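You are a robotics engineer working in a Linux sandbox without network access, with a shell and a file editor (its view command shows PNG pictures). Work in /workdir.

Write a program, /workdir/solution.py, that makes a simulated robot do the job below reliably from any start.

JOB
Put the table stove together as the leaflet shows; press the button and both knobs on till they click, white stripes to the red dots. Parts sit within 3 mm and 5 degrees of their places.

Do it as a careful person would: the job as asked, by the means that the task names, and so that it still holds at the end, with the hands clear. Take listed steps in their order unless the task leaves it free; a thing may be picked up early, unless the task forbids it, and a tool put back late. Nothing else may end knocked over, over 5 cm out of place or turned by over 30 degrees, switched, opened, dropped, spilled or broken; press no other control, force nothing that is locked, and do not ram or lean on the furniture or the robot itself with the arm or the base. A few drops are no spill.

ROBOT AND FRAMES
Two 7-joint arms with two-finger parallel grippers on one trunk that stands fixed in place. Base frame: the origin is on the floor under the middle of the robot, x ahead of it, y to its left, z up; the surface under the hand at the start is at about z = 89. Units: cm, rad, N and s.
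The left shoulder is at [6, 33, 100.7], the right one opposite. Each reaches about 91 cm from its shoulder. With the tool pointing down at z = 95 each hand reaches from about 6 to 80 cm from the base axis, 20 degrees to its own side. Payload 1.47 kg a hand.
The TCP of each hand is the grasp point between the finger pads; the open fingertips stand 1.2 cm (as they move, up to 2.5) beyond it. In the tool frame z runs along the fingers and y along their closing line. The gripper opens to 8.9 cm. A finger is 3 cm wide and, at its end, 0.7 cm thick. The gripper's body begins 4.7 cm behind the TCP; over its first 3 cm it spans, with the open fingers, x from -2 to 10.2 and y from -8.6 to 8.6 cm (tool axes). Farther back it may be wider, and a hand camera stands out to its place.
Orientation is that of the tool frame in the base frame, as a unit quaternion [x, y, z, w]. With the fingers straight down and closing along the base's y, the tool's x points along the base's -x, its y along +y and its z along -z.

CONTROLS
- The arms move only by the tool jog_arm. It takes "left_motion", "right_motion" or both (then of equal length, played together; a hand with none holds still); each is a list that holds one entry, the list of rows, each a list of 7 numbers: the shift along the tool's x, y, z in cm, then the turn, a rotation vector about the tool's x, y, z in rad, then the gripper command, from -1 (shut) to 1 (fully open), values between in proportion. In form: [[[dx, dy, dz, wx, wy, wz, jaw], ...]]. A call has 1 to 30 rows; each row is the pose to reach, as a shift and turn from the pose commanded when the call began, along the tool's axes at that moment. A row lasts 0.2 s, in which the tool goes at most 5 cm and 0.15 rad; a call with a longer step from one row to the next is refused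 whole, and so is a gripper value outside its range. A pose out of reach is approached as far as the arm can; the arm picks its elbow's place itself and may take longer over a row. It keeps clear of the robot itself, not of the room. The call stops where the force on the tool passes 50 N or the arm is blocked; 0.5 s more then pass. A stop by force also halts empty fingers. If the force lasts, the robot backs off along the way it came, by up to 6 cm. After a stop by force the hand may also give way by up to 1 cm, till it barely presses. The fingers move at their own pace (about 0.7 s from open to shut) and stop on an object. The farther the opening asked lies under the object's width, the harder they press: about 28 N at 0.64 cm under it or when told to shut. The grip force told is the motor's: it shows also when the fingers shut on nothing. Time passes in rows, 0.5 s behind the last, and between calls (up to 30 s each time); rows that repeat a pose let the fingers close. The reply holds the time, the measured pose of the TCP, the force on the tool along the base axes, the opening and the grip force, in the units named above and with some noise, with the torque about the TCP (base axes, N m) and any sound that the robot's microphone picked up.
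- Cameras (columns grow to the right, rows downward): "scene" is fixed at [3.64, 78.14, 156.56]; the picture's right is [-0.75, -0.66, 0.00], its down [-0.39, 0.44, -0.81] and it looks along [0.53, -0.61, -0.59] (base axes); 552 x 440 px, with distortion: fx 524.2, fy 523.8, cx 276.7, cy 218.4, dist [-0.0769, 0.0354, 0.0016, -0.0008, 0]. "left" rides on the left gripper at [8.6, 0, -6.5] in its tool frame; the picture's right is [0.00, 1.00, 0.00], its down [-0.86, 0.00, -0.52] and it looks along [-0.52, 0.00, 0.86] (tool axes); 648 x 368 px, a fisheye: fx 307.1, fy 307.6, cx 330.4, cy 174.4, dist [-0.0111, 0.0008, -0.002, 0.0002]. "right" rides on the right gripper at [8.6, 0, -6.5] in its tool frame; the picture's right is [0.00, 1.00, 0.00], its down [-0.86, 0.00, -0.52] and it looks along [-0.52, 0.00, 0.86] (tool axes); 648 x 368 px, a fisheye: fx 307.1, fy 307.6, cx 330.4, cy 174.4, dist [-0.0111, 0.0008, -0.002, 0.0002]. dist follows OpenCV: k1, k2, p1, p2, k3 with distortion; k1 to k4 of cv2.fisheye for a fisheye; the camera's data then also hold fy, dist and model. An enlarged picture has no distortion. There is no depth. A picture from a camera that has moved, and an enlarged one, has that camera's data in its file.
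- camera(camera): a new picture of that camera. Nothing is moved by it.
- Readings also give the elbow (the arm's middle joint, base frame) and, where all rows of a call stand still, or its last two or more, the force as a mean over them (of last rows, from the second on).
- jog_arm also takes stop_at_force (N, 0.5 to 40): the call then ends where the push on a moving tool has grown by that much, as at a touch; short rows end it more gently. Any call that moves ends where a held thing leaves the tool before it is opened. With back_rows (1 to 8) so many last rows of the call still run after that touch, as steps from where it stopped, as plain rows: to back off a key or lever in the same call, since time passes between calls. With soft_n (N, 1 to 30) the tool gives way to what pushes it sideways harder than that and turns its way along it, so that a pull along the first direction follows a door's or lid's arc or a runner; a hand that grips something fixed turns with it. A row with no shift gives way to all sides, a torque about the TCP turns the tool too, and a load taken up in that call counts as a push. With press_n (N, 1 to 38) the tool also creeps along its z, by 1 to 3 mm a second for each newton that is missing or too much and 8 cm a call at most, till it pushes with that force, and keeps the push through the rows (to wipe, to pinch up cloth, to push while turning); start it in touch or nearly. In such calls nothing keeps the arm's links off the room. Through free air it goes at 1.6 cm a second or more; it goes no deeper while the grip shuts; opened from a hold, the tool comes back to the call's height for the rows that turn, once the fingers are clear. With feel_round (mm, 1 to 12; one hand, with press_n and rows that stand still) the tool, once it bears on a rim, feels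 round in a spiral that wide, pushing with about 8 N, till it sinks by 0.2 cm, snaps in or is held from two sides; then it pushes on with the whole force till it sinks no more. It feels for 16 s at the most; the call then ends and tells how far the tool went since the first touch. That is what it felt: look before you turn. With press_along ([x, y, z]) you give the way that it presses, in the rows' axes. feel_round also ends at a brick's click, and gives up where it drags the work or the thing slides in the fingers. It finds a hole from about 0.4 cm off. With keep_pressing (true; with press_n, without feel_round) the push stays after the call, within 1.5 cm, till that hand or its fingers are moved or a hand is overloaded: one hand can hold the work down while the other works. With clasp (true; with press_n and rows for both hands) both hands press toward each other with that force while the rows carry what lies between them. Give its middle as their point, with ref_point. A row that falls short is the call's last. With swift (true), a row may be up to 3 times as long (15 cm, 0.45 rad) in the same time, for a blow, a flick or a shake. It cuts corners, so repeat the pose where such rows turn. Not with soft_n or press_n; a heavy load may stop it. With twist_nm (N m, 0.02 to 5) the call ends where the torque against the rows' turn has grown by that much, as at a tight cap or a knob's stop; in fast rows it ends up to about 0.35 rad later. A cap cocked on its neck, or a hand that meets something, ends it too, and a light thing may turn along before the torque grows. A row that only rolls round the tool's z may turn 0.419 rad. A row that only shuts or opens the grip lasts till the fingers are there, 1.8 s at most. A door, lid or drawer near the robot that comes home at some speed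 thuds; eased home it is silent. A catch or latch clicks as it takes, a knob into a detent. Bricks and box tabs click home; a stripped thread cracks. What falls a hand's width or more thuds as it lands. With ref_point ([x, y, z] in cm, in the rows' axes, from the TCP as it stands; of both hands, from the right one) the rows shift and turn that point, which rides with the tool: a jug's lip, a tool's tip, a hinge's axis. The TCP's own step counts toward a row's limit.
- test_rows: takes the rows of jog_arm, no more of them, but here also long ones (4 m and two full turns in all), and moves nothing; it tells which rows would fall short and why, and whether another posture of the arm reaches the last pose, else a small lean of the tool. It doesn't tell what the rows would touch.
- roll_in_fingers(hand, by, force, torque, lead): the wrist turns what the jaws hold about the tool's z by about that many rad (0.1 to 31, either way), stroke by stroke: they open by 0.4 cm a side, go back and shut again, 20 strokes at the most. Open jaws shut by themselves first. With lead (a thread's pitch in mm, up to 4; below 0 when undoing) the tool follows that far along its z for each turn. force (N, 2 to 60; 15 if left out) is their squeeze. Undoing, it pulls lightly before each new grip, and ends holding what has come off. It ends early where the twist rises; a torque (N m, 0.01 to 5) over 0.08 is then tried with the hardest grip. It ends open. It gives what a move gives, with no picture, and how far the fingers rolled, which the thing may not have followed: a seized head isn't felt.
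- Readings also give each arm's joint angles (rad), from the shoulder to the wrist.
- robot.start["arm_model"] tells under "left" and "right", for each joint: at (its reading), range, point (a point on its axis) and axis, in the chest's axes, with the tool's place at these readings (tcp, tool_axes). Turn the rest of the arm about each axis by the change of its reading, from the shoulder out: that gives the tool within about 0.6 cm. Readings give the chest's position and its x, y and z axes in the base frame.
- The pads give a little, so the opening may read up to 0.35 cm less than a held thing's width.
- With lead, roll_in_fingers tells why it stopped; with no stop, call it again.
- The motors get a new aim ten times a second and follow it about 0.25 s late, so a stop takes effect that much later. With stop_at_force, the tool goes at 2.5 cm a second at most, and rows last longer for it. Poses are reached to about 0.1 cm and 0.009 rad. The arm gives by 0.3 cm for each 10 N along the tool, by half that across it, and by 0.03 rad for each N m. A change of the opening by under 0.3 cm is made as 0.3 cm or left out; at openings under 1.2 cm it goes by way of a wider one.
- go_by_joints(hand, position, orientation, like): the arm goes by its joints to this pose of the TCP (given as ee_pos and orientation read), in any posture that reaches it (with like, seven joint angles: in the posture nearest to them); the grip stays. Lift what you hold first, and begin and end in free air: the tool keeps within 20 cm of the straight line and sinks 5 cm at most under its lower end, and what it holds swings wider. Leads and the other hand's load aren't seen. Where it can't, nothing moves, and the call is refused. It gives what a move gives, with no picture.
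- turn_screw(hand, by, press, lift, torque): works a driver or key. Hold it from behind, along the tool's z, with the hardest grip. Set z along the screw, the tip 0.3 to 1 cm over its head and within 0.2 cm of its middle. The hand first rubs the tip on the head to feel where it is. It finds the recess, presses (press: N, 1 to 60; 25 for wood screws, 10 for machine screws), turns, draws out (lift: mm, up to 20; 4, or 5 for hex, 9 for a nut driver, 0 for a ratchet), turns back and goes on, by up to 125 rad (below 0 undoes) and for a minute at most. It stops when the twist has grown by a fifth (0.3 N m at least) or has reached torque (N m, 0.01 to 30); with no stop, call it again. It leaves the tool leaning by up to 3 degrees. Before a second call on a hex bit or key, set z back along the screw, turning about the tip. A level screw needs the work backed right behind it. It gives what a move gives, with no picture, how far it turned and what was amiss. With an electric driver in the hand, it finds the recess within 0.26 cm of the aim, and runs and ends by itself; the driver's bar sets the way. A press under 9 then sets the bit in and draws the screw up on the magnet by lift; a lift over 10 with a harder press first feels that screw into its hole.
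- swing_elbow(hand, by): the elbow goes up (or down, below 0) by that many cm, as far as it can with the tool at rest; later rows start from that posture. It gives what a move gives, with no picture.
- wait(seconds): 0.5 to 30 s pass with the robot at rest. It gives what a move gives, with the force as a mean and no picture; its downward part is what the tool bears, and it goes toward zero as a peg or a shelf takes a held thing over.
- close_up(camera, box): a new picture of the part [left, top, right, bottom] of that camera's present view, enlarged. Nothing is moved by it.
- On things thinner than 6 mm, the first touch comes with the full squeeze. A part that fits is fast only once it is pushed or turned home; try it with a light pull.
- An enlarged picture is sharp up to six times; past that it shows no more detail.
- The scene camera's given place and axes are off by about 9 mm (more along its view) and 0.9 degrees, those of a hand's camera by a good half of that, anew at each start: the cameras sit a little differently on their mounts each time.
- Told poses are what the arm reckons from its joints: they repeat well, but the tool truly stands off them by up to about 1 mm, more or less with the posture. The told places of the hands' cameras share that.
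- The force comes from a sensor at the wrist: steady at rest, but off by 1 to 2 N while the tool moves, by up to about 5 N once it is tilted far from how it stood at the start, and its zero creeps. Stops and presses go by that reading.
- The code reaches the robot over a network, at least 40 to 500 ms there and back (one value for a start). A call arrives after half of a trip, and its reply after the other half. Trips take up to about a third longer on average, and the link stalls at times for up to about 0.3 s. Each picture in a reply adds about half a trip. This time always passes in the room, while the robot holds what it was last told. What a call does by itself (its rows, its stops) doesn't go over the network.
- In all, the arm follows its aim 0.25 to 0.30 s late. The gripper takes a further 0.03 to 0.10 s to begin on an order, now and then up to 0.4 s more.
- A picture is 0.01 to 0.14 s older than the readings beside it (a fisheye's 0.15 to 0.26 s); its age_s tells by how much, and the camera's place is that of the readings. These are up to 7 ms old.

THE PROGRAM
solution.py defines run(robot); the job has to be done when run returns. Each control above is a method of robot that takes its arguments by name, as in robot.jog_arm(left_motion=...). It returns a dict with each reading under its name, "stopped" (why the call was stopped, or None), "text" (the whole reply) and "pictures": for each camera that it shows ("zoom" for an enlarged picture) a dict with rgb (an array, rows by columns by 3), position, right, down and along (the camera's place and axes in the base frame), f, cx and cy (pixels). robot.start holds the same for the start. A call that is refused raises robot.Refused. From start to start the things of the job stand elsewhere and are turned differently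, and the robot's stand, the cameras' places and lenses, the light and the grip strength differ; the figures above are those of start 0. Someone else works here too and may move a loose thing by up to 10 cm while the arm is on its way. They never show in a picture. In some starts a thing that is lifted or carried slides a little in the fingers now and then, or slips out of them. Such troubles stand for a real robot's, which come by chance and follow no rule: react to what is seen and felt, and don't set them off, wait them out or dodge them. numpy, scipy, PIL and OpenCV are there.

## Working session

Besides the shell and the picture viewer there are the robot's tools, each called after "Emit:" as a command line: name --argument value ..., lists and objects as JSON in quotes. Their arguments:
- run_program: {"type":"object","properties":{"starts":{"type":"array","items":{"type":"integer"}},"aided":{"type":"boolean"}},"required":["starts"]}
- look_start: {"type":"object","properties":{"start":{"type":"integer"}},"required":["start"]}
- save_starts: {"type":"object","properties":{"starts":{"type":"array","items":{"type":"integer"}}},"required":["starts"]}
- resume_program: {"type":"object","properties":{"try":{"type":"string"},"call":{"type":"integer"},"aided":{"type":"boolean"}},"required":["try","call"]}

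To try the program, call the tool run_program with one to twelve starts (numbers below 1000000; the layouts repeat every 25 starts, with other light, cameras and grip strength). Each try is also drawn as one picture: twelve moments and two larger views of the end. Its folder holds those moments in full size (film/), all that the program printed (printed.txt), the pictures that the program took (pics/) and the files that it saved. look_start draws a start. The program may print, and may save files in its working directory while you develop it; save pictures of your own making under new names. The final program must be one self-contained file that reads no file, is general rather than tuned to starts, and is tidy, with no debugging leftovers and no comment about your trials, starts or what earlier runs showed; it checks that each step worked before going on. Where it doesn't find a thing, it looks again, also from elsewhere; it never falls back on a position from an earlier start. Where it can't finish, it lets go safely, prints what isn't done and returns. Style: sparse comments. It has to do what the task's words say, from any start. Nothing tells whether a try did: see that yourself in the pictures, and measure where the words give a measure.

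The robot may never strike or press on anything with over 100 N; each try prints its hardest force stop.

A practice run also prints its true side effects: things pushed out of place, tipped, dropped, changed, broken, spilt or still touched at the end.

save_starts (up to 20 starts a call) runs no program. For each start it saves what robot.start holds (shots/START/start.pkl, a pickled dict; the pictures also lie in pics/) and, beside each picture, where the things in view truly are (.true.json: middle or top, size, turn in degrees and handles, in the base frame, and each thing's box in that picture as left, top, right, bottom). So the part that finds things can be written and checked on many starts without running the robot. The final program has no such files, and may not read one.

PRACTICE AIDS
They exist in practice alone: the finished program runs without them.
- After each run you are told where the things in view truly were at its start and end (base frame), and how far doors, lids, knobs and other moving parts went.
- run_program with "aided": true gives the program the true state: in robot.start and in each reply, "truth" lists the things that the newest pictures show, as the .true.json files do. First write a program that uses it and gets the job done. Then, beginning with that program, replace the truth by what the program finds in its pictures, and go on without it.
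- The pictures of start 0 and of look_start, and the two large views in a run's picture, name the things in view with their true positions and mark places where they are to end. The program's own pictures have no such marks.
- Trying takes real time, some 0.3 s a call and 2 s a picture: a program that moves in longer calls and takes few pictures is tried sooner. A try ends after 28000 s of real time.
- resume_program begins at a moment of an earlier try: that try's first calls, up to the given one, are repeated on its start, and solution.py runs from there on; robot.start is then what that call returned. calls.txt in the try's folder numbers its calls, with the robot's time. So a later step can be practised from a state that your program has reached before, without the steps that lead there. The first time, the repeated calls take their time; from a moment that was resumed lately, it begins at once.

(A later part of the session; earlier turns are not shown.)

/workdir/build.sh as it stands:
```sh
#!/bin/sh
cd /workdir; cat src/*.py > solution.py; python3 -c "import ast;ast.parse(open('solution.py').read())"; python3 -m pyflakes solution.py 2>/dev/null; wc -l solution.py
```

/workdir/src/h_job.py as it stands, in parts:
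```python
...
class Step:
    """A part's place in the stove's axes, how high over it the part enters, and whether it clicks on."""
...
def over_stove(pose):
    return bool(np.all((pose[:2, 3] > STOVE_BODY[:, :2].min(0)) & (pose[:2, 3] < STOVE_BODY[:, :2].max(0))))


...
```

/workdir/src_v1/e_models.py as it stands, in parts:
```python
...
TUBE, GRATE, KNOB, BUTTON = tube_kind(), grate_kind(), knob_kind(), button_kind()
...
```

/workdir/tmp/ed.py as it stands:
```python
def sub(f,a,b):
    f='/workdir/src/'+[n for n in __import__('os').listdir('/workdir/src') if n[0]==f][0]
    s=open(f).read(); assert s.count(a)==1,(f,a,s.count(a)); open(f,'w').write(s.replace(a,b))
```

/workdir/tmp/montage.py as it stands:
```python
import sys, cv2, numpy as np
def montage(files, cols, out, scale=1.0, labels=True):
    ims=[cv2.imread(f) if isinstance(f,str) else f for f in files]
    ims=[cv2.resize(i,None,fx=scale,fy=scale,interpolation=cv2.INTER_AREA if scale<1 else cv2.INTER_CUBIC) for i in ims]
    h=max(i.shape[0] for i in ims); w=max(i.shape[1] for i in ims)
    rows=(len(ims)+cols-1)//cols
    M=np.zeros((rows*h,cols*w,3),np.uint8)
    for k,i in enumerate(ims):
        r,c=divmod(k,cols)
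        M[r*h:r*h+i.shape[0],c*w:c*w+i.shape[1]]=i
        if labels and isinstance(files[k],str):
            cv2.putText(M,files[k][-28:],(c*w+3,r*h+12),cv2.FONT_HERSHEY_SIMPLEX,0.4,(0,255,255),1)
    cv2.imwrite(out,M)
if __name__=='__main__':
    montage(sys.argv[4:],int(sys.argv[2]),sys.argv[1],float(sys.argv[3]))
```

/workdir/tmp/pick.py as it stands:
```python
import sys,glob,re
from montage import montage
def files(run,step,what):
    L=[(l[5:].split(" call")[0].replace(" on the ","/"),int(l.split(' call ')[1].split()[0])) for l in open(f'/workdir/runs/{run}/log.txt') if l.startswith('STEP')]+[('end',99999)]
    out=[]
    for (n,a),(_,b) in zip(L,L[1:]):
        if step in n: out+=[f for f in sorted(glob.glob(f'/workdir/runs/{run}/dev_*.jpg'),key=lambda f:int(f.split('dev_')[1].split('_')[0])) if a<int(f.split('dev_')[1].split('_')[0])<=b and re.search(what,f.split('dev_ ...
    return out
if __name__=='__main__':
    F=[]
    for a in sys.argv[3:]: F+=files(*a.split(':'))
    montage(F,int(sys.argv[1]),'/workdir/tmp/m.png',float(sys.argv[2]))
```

Emit:
run_program --starts '[33,34,35,36,50,53,54,58]' --aided true

```text
start 33: the program crashed; ended at 126 s after 72 calls; force stops 0; side effects: none; picture: runs/012_start33/film.png
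truly, at the start (base frame, cm): table stove middle [65.5, 4.0, 92.6], turned -90.0 degrees; brass mixing tube middle [51.8, 43.8, 90.5], turned -91.0 degrees; large burner crown middle [59.3, 43.0, 90.9], turned -91.0 degrees; large burner lid middle [59.2, 33.4, 90.1], turned -91.0 degrees; stove grate middle [74.5, 36.7, 91.8], turned -134.0 degrees; brass mixing tube middle [47.5, -26.6, 90.1], turned -86.0 degrees; small burner crown middle [61.8, -26.4, 90.9], turned 89.0 degrees; small burner lid middle [59.5, -33.8, 90.1], turned -90.0 degrees; stove grate middle [77.9, -32.6, 91.8], turned -58.0 degrees; stove knob middle [51.7, 32.8, 90.6], turned -91.0 degrees; stove knob middle [52.0, -34.5, 90.6], turned -90.0 degrees; igniter button middle [52.0, -28.7, 90.1], turned -90.0 degrees
truly, at the end (base frame, cm): table stove middle [65.5, 4.0, 92.6], turned -90.0 degrees; brass mixing tube middle [67.8, 13.8, 96.1], turned -164.0 degrees; large burner crown middle [59.3, 43.0, 90.9], turned -91.0 degrees; large burner lid middle [59.2, 33.4, 90.1], turned -91.0 degrees; stove grate middle [74.5, 36.7, 91.8], turned -134.0 degrees; brass mixing tube middle [47.5, -26.6, 90.1], turned -86.0 degrees; small burner crown middle [61.8, -26.4, 90.9], turned 89.0 degrees; small burner lid middle [59.5, -33.8, 90.1], turned -90.0 degrees; stove grate middle [77.9, -32.6, 91.8], turned -58.0 degrees; stove knob middle [51.7, 32.8, 90.6], turned -91.0 degrees; stove knob middle [52.0, -34.5, 90.6], turned -90.0 degrees; igniter button middle [52.0, -28.7, 90.1], turned -90.0 degrees; grey stove parts tray middle [65.2, 38.2, 89.5], turned -91.0 degrees; white stove parts tray middle [65.5, -29.0, 89.5], turned -90.0 degrees
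Traceback (most recent call last):
  File "solution.py", line 1279, in run
    try: _run(_Spy(robot))
         ~~~~^^^^^^^^^^^^^
  File "solution.py", line 1169, in run
    stage()
    ~~~~~^^
  File "solution.py", line 1157, in assemble
    self.do(self.todo[0])
    ~~~~~~~^^^^^^^^^^^^^^
  File "solution.py", line 1130, in do
    plan = self.seek(step)
  File "solution.py", line 979, in seek
    poses = [f.pose for f in self.survey(step, *lookout)
                             ~~~~~~~~~~~^^^^^^^^^^^^^^^^
  File "solution.py", line 898, in survey
    self.loose += [(kind, found.pose)] * (found.score > 0.6)
                  ~~~~~~~~~~~~~~~~~~~~~^~~~~~~~~~~~~~~~~~~~~
TypeError: can't multiply sequence by non-int of type 'numpy.bool'

start 34: the program crashed; ended at 140 s after 73 calls; force stops 0; side effects: none; picture: runs/012_start34/film.png
truly, at the start (base frame, cm): table stove middle [62.4, 14.9, 92.6], turned -91.0 degrees; brass mixing tube middle [46.9, 54.4, 90.5], turned -94.0 degrees; large burner crown middle [54.3, 53.2, 90.9], turned -94.0 degrees; large burner lid middle [55.0, 44.1, 90.1], turned -66.0 degrees; stove grate middle [70.6, 45.1, 91.8], turned -17.0 degrees; brass mixing tube middle [43.0, -8.0, 90.1], turned -73.0 degrees; small burner crown middle [56.5, -15.2, 90.9], turned -49.0 degrees; small burner lid middle [54.5, -23.8, 90.1], turned -90.0 degrees; stove grate middle [68.5, -19.0, 92.0], turned -90.0 degrees; stove knob middle [46.2, 43.4, 90.6], turned -94.0 degrees; stove knob middle [47.0, -24.5, 90.6], turned -90.0 degrees; igniter button middle [47.0, -18.7, 90.1], turned -90.0 degrees; white stove parts tray middle [60.5, -19.0, 89.5], turned -90.0 degrees
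truly, at the end (base frame, cm): table stove middle [62.4, 14.9, 92.6], turned -91.0 degrees; brass mixing tube middle [64.8, 24.7, 96.1], turned -45.0 degrees; large burner crown middle [54.3, 53.2, 90.9], turned -94.0 degrees; large burner lid middle [55.0, 44.1, 90.1], turned -66.0 degrees; stove grate middle [70.6, 45.1, 91.8], turned -17.0 degrees; brass mixing tube middle [45.3, 0.7, 90.1], turned -73.0 degrees; small burner crown middle [56.5, -15.2, 90.9], turned -49.0 degrees; small burner lid middle [54.5, -23.8, 90.1], turned -90.0 degrees; stove grate middle [68.5, -19.0, 92.0], turned -90.0 degrees; stove knob middle [46.2, 43.4, 90.6], turned -94.0 degrees; stove knob middle [47.0, -24.5, 90.6], turned -90.0 degrees; igniter button middle [47.0, -18.7, 90.1], turned -90.0 degrees; grey stove parts tray middle [60.0, 48.0, 89.5], turned -94.0 degrees; white stove parts tray middle [60.5, -19.0, 89.5], turned -90.0 degrees
Traceback (most recent call last):
  File "solution.py", line 1279, in run
    try: _run(_Spy(robot))
         ~~~~^^^^^^^^^^^^^
  File "solution.py", line 1169, in run
    stage()
    ~~~~~^^
  File "solution.py", line 1157, in assemble
    self.do(self.todo[0])
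    ~~~~~~~^^^^^^^^^^^^^^
  File "solution.py", line 1130, in do
    plan = self.seek(step)
  File "solution.py", line 979, in seek
    poses = [f.pose for f in self.survey(step, *lookout)
                             ~~~~~~~~~~~^^^^^^^^^^^^^^^^
  File "solution.py", line 898, in survey
    self.loose += [(kind, found.pose)] * (found.score > 0.6)
                  ~~~~~~~~~~~~~~~~~~~~~^~~~~~~~~~~~~~~~~~~~~
TypeError: can't multiply sequence by non-int of type 'numpy.bool'

start 35: the program ran to its end; ended at 519 s after 331 calls; force stops 0; side effects: none; picture: runs/012_start35/film.png
truly, at the start (base frame, cm): table stove middle [67.2, 8.0, 92.6], turned -93.0 degrees; brass mixing tube middle [51.0, 48.3, 90.5], turned -92.0 degrees; large burner crown middle [58.5, 47.2, 90.9], turned -92.0 degrees; large burner lid middle [64.9, 37.0, 90.1], turned 82.0 degrees; stove grate middle [81.4, 43.0, 91.8], turned 53.0 degrees; brass mixing tube middle [48.0, -11.4, 90.1], turned 60.0 degrees; small burner crown middle [62.6, -20.6, 90.9], turned -146.0 degrees; small burner lid middle [59.0, -32.8, 90.1], turned -85.0 degrees; stove grate middle [78.7, -27.9, 91.8], turned -45.0 degrees; stove knob middle [50.5, 37.3, 90.6], turned -92.0 degrees; stove knob middle [51.6, -34.2, 90.6], turned -85.0 degrees; igniter button middle [51.1, -28.4, 90.1], turned -85.0 degrees
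truly, at the end (base frame, cm): table stove middle [67.2, 8.0, 92.6], turned -93.0 degrees; large burner crown middle [70.0, 17.7, 96.5], turned -126.0 degrees; large burner lid middle [70.1, 17.7, 98.1], turned 138.0 degrees; stove grate middle [70.1, 17.7, 97.6], turned -3.0 degrees; stove knob middle [57.4, 14.0, 96.2], turned -93.0 degrees; igniter button middle [57.9, 22.6, 95.8], turned -42.0 degrees; grey stove parts tray middle [64.2, 42.2, 89.5], turned -92.0 degrees; white stove parts tray middle [64.5, -27.5, 89.5], turned -85.0 degrees

start 36: the program crashed; ended at 72 s after 35 calls; force stops 0; side effects: none; picture: runs/012_start36/film.png
truly, at the start (base frame, cm): table stove middle [62.3, 9.1, 92.6], turned -97.0 degrees; brass mixing tube middle [45.7, 49.6, 90.5], turned -94.0 degrees; large burner crown middle [53.1, 48.4, 90.9], turned -94.0 degrees; large burner lid middle [53.2, 40.3, 90.1], turned 167.0 degrees; stove grate middle [69.4, 45.9, 91.8], turned 45.0 degrees; brass mixing tube middle [46.6, -18.4, 90.5], turned 26.0 degrees; small burner crown middle [53.3, -21.4, 90.9], turned 81.0 degrees; small burner lid middle [53.0, -28.9, 90.1], turned -91.0 degrees; stove grate middle [73.9, -27.0, 91.8], turned -107.0 degrees; stove knob middle [45.0, 38.6, 90.6], turned -94.0 degrees; stove knob middle [45.5, -29.5, 90.6], turned -91.0 degrees; igniter button middle [45.6, -23.7, 90.1], turned -91.0 degrees; white stove parts tray middle [59.1, -24.3, 89.5], turned -91.0 degrees; grey stove parts tray middle [58.8, 43.2, 89.5], turned -94.0 degrees
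truly, at the end (base frame, cm): table stove middle [62.3, 9.1, 92.6], turned -97.0 degrees; brass mixing tube middle [45.7, 49.6, 90.5], turned -94.0 degrees; large burner crown middle [53.1, 48.4, 90.9], turned -94.0 degrees; large burner lid middle [53.2, 40.3, 90.1], turned 167.0 degrees; stove grate middle [69.4, 45.9, 91.8], turned 45.0 degrees; brass mixing tube middle [46.6, -18.4, 90.5], turned 26.0 degrees; small burner crown middle [53.3, -21.4, 90.9], turned 81.0 degrees; small burner lid middle [53.0, -28.9, 90.1], turned -91.0 degrees; stove grate middle [73.9, -27.0, 91.8], turned -107.0 degrees; stove knob middle [45.0, 38.6, 90.6], turned -94.0 degrees; stove knob middle [45.5, -29.5, 90.6], turned -91.0 degrees; igniter button middle [45.6, -23.7, 90.1], turned -91.0 degrees; grey stove parts tray middle [58.8, 43.2, 89.5], turned -94.0 degrees; white stove parts tray middle [59.1, -24.3, 89.5], turned -91.0 degrees
Traceback (most recent call last):
  File "solution.py", line 1279, in run
    try: _run(_Spy(robot))
         ~~~~^^^^^^^^^^^^^
  File "solution.py", line 1169, in run
    stage()
    ~~~~~^^
  File "solution.py", line 1157, in assemble
    self.do(self.todo[0])
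    ~~~~~~~^^^^^^^^^^^^^^
  File "solution.py", line 1130, in do
    plan = self.seek(step)
  File "solution.py", line 979, in seek
    poses = [f.pose for f in self.survey(step, *lookout)
                             ~~~~~~~~~~~^^^^^^^^^^^^^^^^
  File "solution.py", line 898, in survey
    self.loose += [(kind, found.pose)] * (found.score > 0.6)
                  ~~~~~~~~~~~~~~~~~~~~~^~~~~~~~~~~~~~~~~~~~~
TypeError: can't multiply sequence by non-int of type 'numpy.bool'

start 50: the program ran to its end; ended at 519 s after 314 calls; force stops 0; side effects: none; picture: runs/012_start50/film.png
truly, at the start (base frame, cm): table stove middle [54.3, 8.6, 92.6], turned -91.0 degrees; brass mixing tube middle [44.4, 46.5, 90.5], turned -90.0 degrees; large burner crown middle [51.9, 45.7, 90.9], turned -90.0 degrees; large burner lid middle [55.1, 36.6, 90.1], turned 111.0 degrees; stove grate middle [72.0, 43.6, 91.8], turned 166.0 degrees; brass mixing tube middle [40.3, -19.3, 90.5], turned -174.0 degrees; small burner crown middle [49.5, -19.2, 90.9], turned -90.0 degrees; small burner lid middle [49.5, -28.8, 90.1], turned -90.0 degrees; stove grate middle [69.9, -26.5, 91.8], turned -159.0 degrees; stove knob middle [44.4, 35.5, 90.6], turned -90.0 degrees; stove knob middle [42.0, -29.5, 90.6], turned -90.0 degrees; igniter button middle [42.0, -23.7, 90.1], turned -90.0 degrees
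truly, at the end (base frame, cm): table stove middle [54.3, 8.6, 92.6], turned -91.0 degrees; large burner crown middle [56.8, 18.4, 96.5], turned -121.0 degrees; large burner lid middle [56.9, 18.4, 98.1], turned 170.0 degrees; stove grate middle [56.8, 18.4, 97.6], turned 179.0 degrees; small burner crown middle [56.5, -1.3, 96.5], turned -166.0 degrees; small burner lid middle [56.5, -1.2, 98.1], turned -16.0 degrees; stove grate middle [56.4, -1.3, 97.6], turned 179.0 degrees; stove knob middle [44.3, 14.2, 96.2], turned -91.0 degrees; stove knob middle [44.1, 3.4, 96.2], turned -91.0 degrees; igniter button middle [44.5, 22.8, 95.8], turned -74.0 degrees; white stove parts tray middle [55.5, -24.0, 89.5], turned -90.0 degrees; grey stove parts tray middle [57.9, 40.9, 89.5], turned -90.0 degrees; window handle middle [30.7, -59.8, 142.7], turned to 0.0 degrees (shut 0.0, open 90.0)
truly, parts that move: window handle turns from 0 (shut) to 90 (open) degrees: 0 at the start, 0 to 0 on the way, 0 at the end

start 53: the program ran to its end; ended at 500 s after 320 calls; force stops 0; side effects: none; picture: runs/012_start53/film.png
truly, at the start (base frame, cm): table stove middle [60.7, -6.5, 92.6], turned -90.0 degrees; brass mixing tube middle [46.5, 33.1, 90.5], turned -87.0 degrees; large burner crown middle [54.1, 32.9, 90.9], turned -87.0 degrees; large burner lid middle [55.9, 23.4, 90.1], turned 133.0 degrees; stove grate middle [71.6, 26.4, 91.8], turned 74.0 degrees; brass mixing tube middle [49.9, -34.3, 90.5], turned -70.0 degrees; small burner crown middle [58.5, -37.0, 90.9], turned -85.0 degrees; small burner lid middle [56.7, -46.4, 90.1], turned -85.0 degrees; stove grate middle [70.2, -40.4, 92.0], turned -85.0 degrees; stove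 knob middle [47.2, 22.2, 90.6], turned -87.0 degrees; stove knob middle [49.3, -47.8, 90.6], turned -85.0 degrees; igniter button middle [48.8, -42.1, 90.1], turned -85.0 degrees
truly, at the end (base frame, cm): table stove middle [60.7, -6.5, 92.6], turned -90.0 degrees; large burner crown middle [63.1, 3.3, 96.5], turned -120.0 degrees; large burner lid middle [63.1, 3.3, 98.1], turned 178.0 degrees; stove grate middle [63.1, 3.3, 97.6], turned 90.0 degrees; stove grate middle [63.0, -16.3, 97.6], turned -90.0 degrees; stove knob middle [50.6, -1.1, 96.2], turned -90.0 degrees; stove knob middle [50.6, -11.9, 96.2], turned -90.0 degrees; igniter button middle [50.6, 7.5, 95.8], turned -55.0 degrees; grey stove parts tray middle [60.3, 28.4, 89.5], turned -87.0 degrees; white stove parts tray middle [62.3, -41.1, 89.5], turned -85.0 degrees; window handle middle [35.7, -74.8, 142.7], turned to 0.0 degrees (shut 0.0, open 90.0)
truly, parts that move: window handle turns from 0 (shut) to 90 (open) degrees: 0 at the start, 0 to 0 on the way, 0 at the end

start 54: the program crashed; ended at 185 s after 109 calls; force stops 0; side effects: none; picture: runs/012_start54/film.png
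truly, at the start (base frame, cm): table stove middle [61.7, 9.6, 92.6], turned -95.0 degrees; brass mixing tube middle [54.7, 49.2, 90.5], turned -91.0 degrees; large burner crown middle [62.2, 48.4, 90.9], turned -91.0 degrees; large burner lid middle [61.9, 38.8, 90.1], turned -91.0 degrees; stove grate middle [78.5, 43.1, 92.0], turned -21.0 degrees; brass mixing tube middle [52.9, -18.7, 90.5], turned -91.0 degrees; small burner crown middle [58.4, -17.9, 90.9], turned 1.0 degrees; small burner lid middle [60.3, -29.1, 90.1], turned -91.0 degrees; stove grate middle [82.5, -25.7, 91.8], turned -45.0 degrees; stove knob middle [54.4, 38.3, 90.6], turned -91.0 degrees; stove knob middle [52.8, -29.7, 90.6], turned -91.0 degrees; igniter button middle [52.9, -23.9, 90.1], turned -91.0 degrees
truly, at the end (base frame, cm): table stove middle [61.7, 9.6, 92.6], turned -95.0 degrees; brass mixing tube middle [64.8, 19.2, 96.1], turned -126.0 degrees; large burner crown middle [64.9, 19.2, 96.5], turned -126.0 degrees; large burner lid middle [61.9, 38.8, 90.1], turned -91.0 degrees; stove grate middle [78.5, 43.1, 92.0], turned -21.0 degrees; brass mixing tube middle [63.2, -0.3, 96.1], turned -80.0 degrees; small burner crown middle [58.4, -17.9, 90.9], turned 1.0 degrees; small burner lid middle [60.3, -29.1, 90.1], turned -91.0 degrees; stove grate middle [82.5, -25.7, 91.8], turned -45.0 degrees; stove knob middle [54.4, 38.3, 90.6], turned -91.0 degrees; stove knob middle [52.8, -29.7, 90.6], turned -91.0 degrees; igniter button middle [52.9, -23.9, 90.1], turned -91.0 degrees; white stove parts tray middle [66.4, -24.4, 89.5], turned -91.0 degrees; grey stove parts tray middle [68.0, 43.4, 89.5], turned -91.0 degrees
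Traceback (most recent call last):
  File "solution.py", line 1279, in run
    try: _run(_Spy(robot))
         ~~~~^^^^^^^^^^^^^
  File "solution.py", line 1169, in run
    stage()
    ~~~~~^^
  File "solution.py", line 1157, in assemble
    self.do(self.todo[0])
    ~~~~~~~^^^^^^^^^^^^^^
  File "solution.py", line 1130, in do
    plan = self.seek(step)
  File "solution.py", line 979, in seek
    poses = [f.pose for f in self.survey(step, *lookout)
                             ~~~~~~~~~~~^^^^^^^^^^^^^^^^
  File "solution.py", line 898, in survey
    self.loose += [(kind, found.pose)] * (found.score > 0.6)
                  ~~~~~~~~~~~~~~~~~~~~~^~~~~~~~~~~~~~~~~~~~~
TypeError: can't multiply sequence by non-int of type 'numpy.bool'

start 58: the program crashed; ended at 125 s after 63 calls; force stops 0; side effects: none; picture: runs/012_start58/film.png
truly, at the start (base frame, cm): table stove middle [65.5, 4.0, 92.6], turned -90.0 degrees; brass mixing tube middle [51.8, 43.8, 90.5], turned -91.0 degrees; large burner crown middle [59.3, 43.0, 90.9], turned -91.0 degrees; large burner lid middle [59.2, 33.4, 90.1], turned -91.0 degrees; stove grate middle [74.5, 36.7, 91.8], turned -134.0 degrees; brass mixing tube middle [47.5, -26.6, 90.1], turned -86.0 degrees; small burner crown middle [61.8, -26.4, 90.9], turned 89.0 degrees; small burner lid middle [59.5, -33.8, 90.1], turned -90.0 degrees; stove grate middle [77.9, -32.6, 91.8], turned -58.0 degrees; stove knob middle [51.7, 32.8, 90.6], turned -91.0 degrees; stove knob middle [52.0, -34.5, 90.6], turned -90.0 degrees; igniter button middle [52.0, -28.7, 90.1], turned -90.0 degrees
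truly, at the end (base frame, cm): table stove middle [65.5, 4.0, 92.6], turned -90.0 degrees; brass mixing tube middle [67.8, 13.8, 96.1], turned -120.0 degrees; large burner crown middle [59.3, 43.0, 90.9], turned -91.0 degrees; large burner lid middle [59.2, 33.4, 90.1], turned -91.0 degrees; stove grate middle [74.5, 36.7, 91.8], turned -134.0 degrees; brass mixing tube middle [47.5, -26.6, 90.1], turned -86.0 degrees; small burner crown middle [61.8, -26.4, 90.9], turned 89.0 degrees; small burner lid middle [59.5, -33.8, 90.1], turned -90.0 degrees; stove grate middle [77.9, -32.6, 91.8], turned -58.0 degrees; stove knob middle [51.7, 32.8, 90.6], turned -91.0 degrees; stove knob middle [52.0, -34.5, 90.6], turned -90.0 degrees; igniter button middle [52.0, -28.7, 90.1], turned -90.0 degrees; grey stove parts tray middle [65.2, 38.2, 89.5], turned -91.0 degrees; white stove parts tray middle [65.5, -29.0, 89.5], turned -90.0 degrees
Traceback (most recent call last):
  File "solution.py", line 1279, in run
    try: _run(_Spy(robot))
         ~~~~^^^^^^^^^^^^^
  File "solution.py", line 1169, in run
    stage()
    ~~~~~^^
  File "solution.py", line 1157, in assemble
    self.do(self.todo[0])
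    ~~~~~~~^^^^^^^^^^^^^^
  File "solution.py", line 1130, in do
    plan = self.seek(step)
  File "solution.py", line 979, in seek
    poses = [f.pose for f in self.survey(step, *lookout)
                             ~~~~~~~~~~~^^^^^^^^^^^^^^^^
  File "solution.py", line 898, in survey
    self.loose += [(kind, found.pose)] * (found.score > 0.6)
                  ~~~~~~~~~~~~~~~~~~~~~^~~~~~~~~~~~~~~~~~~~~
TypeError: can't multiply sequence by non-int of type 'numpy.bool'
```

```bash
cd /workdir/tmp && python3 - <<'E'
from ed import sub
sub('h','''                if not over_stove(local) and (kind is GRATE or local[0, 3] < 15):
                    fits += [found] * (kind is step.kind)
                    self.loose += [(kind, found.pose)] * (found.score > 0.6)
''','''                if over_stove(local) or (kind is not GRATE and local[0, 3] > 15):
                    continue
                if kind is step.kind:
                    fits.append(found)
                if found.score > 0.6:
                    self.loose.append((kind, found.pose))
''')
sub('h','''goals = [step] + [Step(kind, -1, self.RELAY)] * (kind is not GRATE)''','''goals = [step] if kind is GRATE else [step, Step(kind, -1, self.RELAY)]''')
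E
cd ..; ./build.sh; python3 tmp/rep.py runs/012_start{35,50,53} | cut -c1-170
```

```text
1284 solution.py
== runs/012_start35
    | calib right [ 0.027 -0.074  0.553 -0.003 -0.002 -0.005] [69.464  7.996 94.991  0.     0.    -0.06 ] [1.0, 0.99, 0.99, 0.99] rms [0.6 0.4 0.6 0.5]
   tube/right | stove 1.0 0.38 [-0.039  0.234 -0.033  0.001 -0.     0.   ]
   large crown/left | stove 1.0 0.28 [ 0.044 -0.229  0.027  0.    -0.001 -0.   ]
   small crown/right | examined 0.93 [ 62.592 -20.387  89.417   0.      0.      0.   ] TRUE d=[ 0.008 -0.213 -0.017] yaw -56.0 tilt 0
   small crown/right | stove 1.0 0.35 [-0.044  0.248 -0.002  0.    -0.001  0.   ]
   large lid/left | stove 1.0 0.31 [ 0.041 -0.253 -0.004 -0.    -0.    -0.   ]
   small lid/right | survey 1.00(64.2,-30.1,89.3)
   small lid/right | stove 0.99 0.38 [-0.063  0.26  -0.011  0.001 -0.     0.   ]
   grate/left | stove 1.0 0.43 [ 0.052 -0.302  0.022 -0.001 -0.    -0.001]
   grate/right | stove 1.0 0.41 [-0.018  0.317 -0.002  0.001 -0.     0.002]
   knob/left | stove 0.95 0.15 [ 0.074 -0.261  0.018  0.    -0.    -0.002]
   knob/right | held 0.52 0.52 [ 0.205  0.033  0.159 -0.    -0.019 -0.003] w 1.19 TRUE d=[-0.225 -0.17  -0.218] yaw 5.0 tilt 1
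   knob/right | lowered [0.059 0.025 0.284] F [-0.5 -1.2  4.9] w 1.19
   button/left | stove 0.99 0.14 [-0.26   0.031 -0.02   0.     0.     0.005]
   button/left | END calls 331 cpu 29.8 elbow 16.9
== runs/012_start50
   small crown/right | gripped right w 4.49 F 25.6 turn 1.52 lean 0.00 gap 0.52
   knob/right | held 0.57 0.59 [ 0.157  0.036  0.108 -0.    -0.017  0.   ] w 1.21 TRUE d=[-0.197 -0.04  -0.117] yaw 0.0 tilt 1
   knob/right | lowered [0.074 0.026 0.287] F [ 0.3 -0.2  0.9] w 1.21
   button/left | END calls 314 cpu 28.0 elbow 12.7
== runs/012_start53
   large crown/left | held 0.22 0.71 [ 0.022 -0.006 -0.575 -0.004  0.007 -0.   ] w 5.41 TRUE d=[ 0.07  -0.05  -0.085] yaw -30.0 tilt 0
   small crown/right | gripped right w 4.45 F 27.4 turn 0.08 lean 0.20 gap 0.12
   small lid/right | check 0.52 [ 0.055  0.007 -0.083  0.007 -0.034  0.   ] TRUE d=[ 0.131 -0.063 -0.004] yaw 36.0 tilt 0
   button/left | END calls 320 cpu 28.6 elbow 31.7
```

Emit:
run_program --starts '[33,34,36,54,58]' --aided true

```text
start 33: the program ran to its end; ended at 492 s after 316 calls; force stops 0; side effects: none; picture: runs/013_start33/film.png
truly, at the start (base frame, cm): table stove middle [65.5, 4.0, 92.6], turned -90.0 degrees; brass mixing tube middle [51.8, 43.8, 90.5], turned -91.0 degrees; large burner crown middle [59.3, 43.0, 90.9], turned -91.0 degrees; large burner lid middle [59.2, 33.4, 90.1], turned -91.0 degrees; stove grate middle [74.5, 36.7, 91.8], turned -134.0 degrees; brass mixing tube middle [47.5, -26.6, 90.1], turned -86.0 degrees; small burner crown middle [61.8, -26.4, 90.9], turned 89.0 degrees; small burner lid middle [59.5, -33.8, 90.1], turned -90.0 degrees; stove grate middle [77.9, -32.6, 91.8], turned -58.0 degrees; stove knob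 middle [51.7, 32.8, 90.6], turned -91.0 degrees; stove knob middle [52.0, -34.5, 90.6], turned -90.0 degrees; igniter button middle [52.0, -28.7, 90.1], turned -90.0 degrees
truly, at the end (base frame, cm): table stove middle [65.5, 4.0, 92.6], turned -90.0 degrees; large burner crown middle [67.8, 13.8, 96.5], turned -30.0 degrees; large burner lid middle [67.8, 13.8, 98.1], turned -75.0 degrees; stove grate middle [67.8, 13.8, 97.6], turned 180.0 degrees; small burner crown middle [67.8, -5.8, 96.5], turned 14.0 degrees; small burner lid middle [67.9, -5.7, 98.1], turned -15.0 degrees; stove grate middle [67.8, -5.8, 97.6], turned -90.0 degrees; stove knob middle [55.4, 9.4, 96.2], turned -90.0 degrees; stove knob middle [55.4, -1.4, 96.2], turned -90.0 degrees; igniter button middle [55.4, 18.0, 95.8], turned -45.0 degrees; grey stove parts tray middle [65.2, 38.2, 89.5], turned -91.0 degrees; white stove parts tray middle [65.5, -29.0, 89.5], turned -90.0 degrees

start 34: the program ran to its end; ended at 545 s after 318 calls; force stops 0; side effects: none; picture: runs/013_start34/film.png
truly, at the start (base frame, cm): table stove middle [62.4, 14.9, 92.6], turned -91.0 degrees; brass mixing tube middle [46.9, 54.4, 90.5], turned -94.0 degrees; large burner crown middle [54.3, 53.2, 90.9], turned -94.0 degrees; large burner lid middle [55.0, 44.1, 90.1], turned -66.0 degrees; stove grate middle [70.6, 45.1, 91.8], turned -17.0 degrees; brass mixing tube middle [43.0, -8.0, 90.1], turned -73.0 degrees; small burner crown middle [56.5, -15.2, 90.9], turned -49.0 degrees; small burner lid middle [54.5, -23.8, 90.1], turned -90.0 degrees; stove grate middle [68.5, -19.0, 92.0], turned -90.0 degrees; stove knob middle [46.2, 43.4, 90.6], turned -94.0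 degrees; stove knob middle [47.0, -24.5, 90.6], turned -90.0 degrees; igniter button middle [47.0, -18.7, 90.1], turned -90.0 degrees; white stove parts tray middle [60.5, -19.0, 89.5], turned -90.0 degrees
truly, at the end (base frame, cm): table stove middle [62.4, 14.9, 92.6], turned -91.0 degrees; large burner crown middle [64.8, 24.7, 96.5], turned -34.0 degrees; large burner lid middle [64.8, 24.6, 98.1], turned -82.0 degrees; stove grate middle [64.7, 24.7, 97.6], turned -1.0 degrees; small burner crown middle [64.5, 5.1, 96.5], turned -34.0 degrees; small burner lid middle [64.6, 5.1, 98.1], turned -75.0 degrees; stove grate middle [64.6, 5.1, 97.6], turned -91.0 degrees; stove knob middle [52.4, 20.4, 96.2], turned -91.0 degrees; stove knob middle [52.2, 9.7, 96.2], turned -90.0 degrees; igniter button middle [52.4, 29.0, 95.8], turned -46.0 degrees; grey stove parts tray middle [60.0, 48.0, 89.5], turned -94.0 degrees

start 36: the program ran to its end; ended at 555 s after 316 calls; force stops 0; side effects: none; picture: runs/013_start36/film.png
truly, at the start (base frame, cm): table stove middle [62.3, 9.1, 92.6], turned -97.0 degrees; brass mixing tube middle [45.7, 49.6, 90.5], turned -94.0 degrees; large burner crown middle [53.1, 48.4, 90.9], turned -94.0 degrees; large burner lid middle [53.2, 40.3, 90.1], turned 167.0 degrees; stove grate middle [69.4, 45.9, 91.8], turned 45.0 degrees; brass mixing tube middle [46.6, -18.4, 90.5], turned 26.0 degrees; small burner crown middle [53.3, -21.4, 90.9], turned 81.0 degrees; small burner lid middle [53.0, -28.9, 90.1], turned -91.0 degrees; stove grate middle [73.9, -27.0, 91.8], turned -107.0 degrees; stove knob middle [45.0, 38.6, 90.6], turned -94.0 degrees; stove knob middle [45.5, -29.5,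 90.6], turned -91.0 degrees; igniter button middle [45.6, -23.7, 90.1], turned -91.0 degrees; white stove parts tray middle [59.1, -24.3, 89.5], turned -91.0 degrees; grey stove parts tray middle [58.8, 43.2, 89.5], turned -94.0 degrees
truly, at the end (base frame, cm): table stove middle [62.3, 9.1, 92.6], turned -97.0 degrees; large burner crown middle [65.8, 18.6, 96.5], turned -40.0 degrees; large burner lid middle [65.8, 18.6, 98.1], turned 145.0 degrees; stove grate middle [65.7, 18.6, 97.6], turned -7.0 degrees; small burner crown middle [63.5, -0.9, 96.5], turned 104.0 degrees; small burner lid middle [63.4, -0.9, 98.1], turned -23.0 degrees; stove grate middle [63.4, -0.9, 97.6], turned -97.0 degrees; stove knob middle [52.9, 15.7, 96.2], turned -97.0 degrees; stove knob middle [51.6, 5.0, 96.2], turned -97.0 degrees; igniter button middle [54.0, 24.2, 95.8], turned -98.0 degrees; grey stove parts tray middle [58.8, 43.2, 89.5], turned -94.0 degrees; white stove parts tray middle [59.1, -24.3, 89.5], turned -91.0 degrees

start 54: the program ran to its end; ended at 572 s after 338 calls; force stops 0; side effects: none; picture: runs/013_start54/film.png
truly, at the start (base frame, cm): table stove middle [61.7, 9.6, 92.6], turned -95.0 degrees; brass mixing tube middle [54.7, 49.2, 90.5], turned -91.0 degrees; large burner crown middle [62.2, 48.4, 90.9], turned -91.0 degrees; large burner lid middle [61.9, 38.8, 90.1], turned -91.0 degrees; stove grate middle [78.5, 43.1, 92.0], turned -21.0 degrees; brass mixing tube middle [52.9, -18.7, 90.5], turned -91.0 degrees; small burner crown middle [58.4, -17.9, 90.9], turned 1.0 degrees; small burner lid middle [60.3, -29.1, 90.1], turned -91.0 degrees; stove grate middle [82.5, -25.7, 91.8], turned -45.0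 degrees; stove knob middle [54.4, 38.3, 90.6], turned -91.0 degrees; stove knob middle [52.8, -29.7, 90.6], turned -91.0 degrees; igniter button middle [52.9, -23.9, 90.1], turned -91.0 degrees
truly, at the end (base frame, cm): table stove middle [61.7, 9.6, 92.6], turned -95.0 degrees; large burner crown middle [64.8, 19.2, 96.5], turned -127.0 degrees; large burner lid middle [64.9, 19.2, 98.1], turned -66.0 degrees; stove grate middle [64.8, 19.3, 97.6], turned -5.0 degrees; small burner crown middle [63.2, -0.3, 96.5], turned -49.0 degrees; small burner lid middle [63.2, -0.3, 98.1], turned -20.0 degrees; stove grate middle [63.1, -0.3, 97.6], turned -95.0 degrees; stove knob middle [52.1, 15.9, 96.2], turned -95.0 degrees; stove knob middle [51.2, 5.1, 96.2], turned -95.0 degrees; igniter button middle [52.9, 24.5, 95.8], turned -65.0 degrees; white stove parts tray middle [66.4, -24.4, 89.5], turned -91.0 degrees; grey stove parts tray middle [68.0, 43.4, 89.5], turned -91.0 degrees

start 58: the program ran to its end; ended at 572 s after 320 calls; force stops 0; side effects: none; picture: runs/013_start58/film.png
truly, at the start (base frame, cm): table stove middle [65.5, 4.0, 92.6], turned -90.0 degrees; brass mixing tube middle [51.8, 43.8, 90.5], turned -91.0 degrees; large burner crown middle [59.3, 43.0, 90.9], turned -91.0 degrees; large burner lid middle [59.2, 33.4, 90.1], turned -91.0 degrees; stove grate middle [74.5, 36.7, 91.8], turned -134.0 degrees; brass mixing tube middle [47.5, -26.6, 90.1], turned -86.0 degrees; small burner crown middle [61.8, -26.4, 90.9], turned 89.0 degrees; small burner lid middle [59.5, -33.8, 90.1], turned -90.0 degrees; stove grate middle [77.9, -32.6, 91.8], turned -58.0 degrees; stove knob middle [51.7, 32.8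, 90.6], turned -91.0 degrees; stove knob middle [52.0, -34.5, 90.6], turned -90.0 degrees; igniter button middle [52.0, -28.7, 90.1], turned -90.0 degrees
truly, at the end (base frame, cm): table stove middle [65.5, 4.0, 92.6], turned -90.0 degrees; large burner crown middle [67.8, 13.8, 96.5], turned -31.0 degrees; large burner lid middle [67.8, 13.8, 98.1], turned -76.0 degrees; stove grate middle [67.8, 13.9, 97.6], turned -180.0 degrees; small burner crown middle [67.8, -5.8, 96.5], turned 119.0 degrees; small burner lid middle [67.8, -5.8, 98.1], turned -15.0 degrees; stove grate middle [67.9, -5.8, 97.6], turned -90.0 degrees; stove knob middle [55.4, 9.4, 96.2], turned -90.0 degrees; stove knob middle [55.4, -1.4, 96.2], turned -90.0 degrees; igniter button middle [55.4, 18.0, 95.8], turned -60.0 degrees; grey stove parts tray middle [65.2, 38.2, 89.5], turned -91.0 degrees; white stove parts tray middle [65.5, -29.0, 89.5], turned -90.0 degrees
```

```bash
cd /workdir; python3 tmp/rep.py runs/013_* | cut -c1-170
```

```text
== runs/013_start33
   tube/right | survey 0.76(47.8,-26.5,89.3)
   knob/right | lowered [0.034 0.    0.58 ] F [-0.9  0.2  1. ] w 1.2
   knob/right | 285 jog_arm ['the right tool went since the first touch: [-0.04, 0.02, -0.61]', 'heard: snap', 'stopped in row 8 (right hand): it sank and bears again, or
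   knob/right | felt [-0.019  0.028 -0.04 ] F [-0.2 -0.1  0.6] w 1.2
   button/left | END calls 316 cpu 29.7 elbow 20.9
== runs/013_start34
   knob/right | held 0.74 0.82 [-0.028  0.003 -0.319 -0.002 -0.003  0.005] w 1.21 TRUE d=[-0.062  0.072  0.095] yaw 0.0 tilt 0
   knob/right | lowered [0.027 0.002 0.516] F [-1.   0.7 -1.1] w 1.21
   knob/right | 281 jog_arm ['the right tool went since the first touch: [-0.02, 0.02, -0.49]', 'stopped in row 8 (right hand): it sank and bears again, or is held from t
   knob/right | felt [ 0.03  -0.     0.056] F [-0.9  0.  -0.2] w 1.21
   button/left | ELBOW 292 [-6.69, -44.0, 125.3] [26.96, -33.01, 122.02]
   button/left | END calls 318 cpu 27.7 elbow 8.0
== runs/013_start36
   tube/left | survey 1.00(45.5,49.7,89.3)
   small lid/right | check 0.52 [ 0.048  0.041 -0.098  0.026 -0.021  0.   ] TRUE d=[ 0.041  0.03  -0.036] yaw 67.0 tilt 0
   knob/right | held 0.57 0.57 [ 0.005 -0.022 -0.006  0.001 -0.001  0.   ] w 1.2 TRUE d=[-0.013  0.012 -0.029] yaw -2.0 tilt 0
   knob/right | lowered [ 0.069 -0.013  0.566] F [-0.9  0.4  0.4] w 1.2
   knob/right | 284 jog_arm ['the right tool went since the first touch: [-0.06, 0.0, -0.61]', 'heard: snap', 'stopped in row 8 (right hand): it sank and bears again, or 
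   knob/right | felt [-0.009  0.003 -0.024] F [-0.1  0.4  0.8] w 1.2
   button/left | ELBOW 292 [-4.29, -46.91, 124.89] [42.55, -26.9, 104.68]
   button/left | END calls 316 cpu 29.6 elbow 9.3
== runs/013_start54
   knob/left | lowered [0.019 0.015 0.532] F [ 0.  -0.4 -0.5] w 1.2
   knob/left | 251 jog_arm ['the left tool went since the first touch: [-0.12, -0.03, -0.13]', 'heard: snap', 'stopped in row 8 (left hand): it sank and bears again, or i
   knob/left | felt [ 0.014 -0.007 -0.047] F [ 1.5 -0.1  0.3] w 1.2
   button/left | survey 0.67(52.7,-24.1,89.3)
   button/left | survey
   button/left | survey
   button/left | survey 0.67(52.9,-24.0,89.2)
   button/left | survey
   button/left | survey
   button/left | survey
   button/left | survey
   button/left | survey
   button/left | survey
   button/left | survey
   button/left | survey 0.78(52.8,-23.9,89.3)
   button/left | END calls 338 cpu 42.0 elbow 15.6
== runs/013_start58
   tube/right | survey 0.71(47.5,-26.5,89.3)
   button/left | END calls 320 cpu 29.7 elbow 21.0
```

```bash
cd /workdir/tmp && python3 - <<'E'
from pick import *
F=files('012_start35','knob/right','held')+files('012_start50','knob/right','held')[1:]+files('013_start36','knob/right','held')[1:]+files('013_start36','small lid/right','check')
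Z=sorted(glob.glob('/workdir/runs/012_start35/pics/0*_zoom.png'))[:5]
montage((F+[Z[0]]*5)[:5]+Z,5,'/workdir/tmp/m.png',0.48)
E
```

```text
(no output)
```

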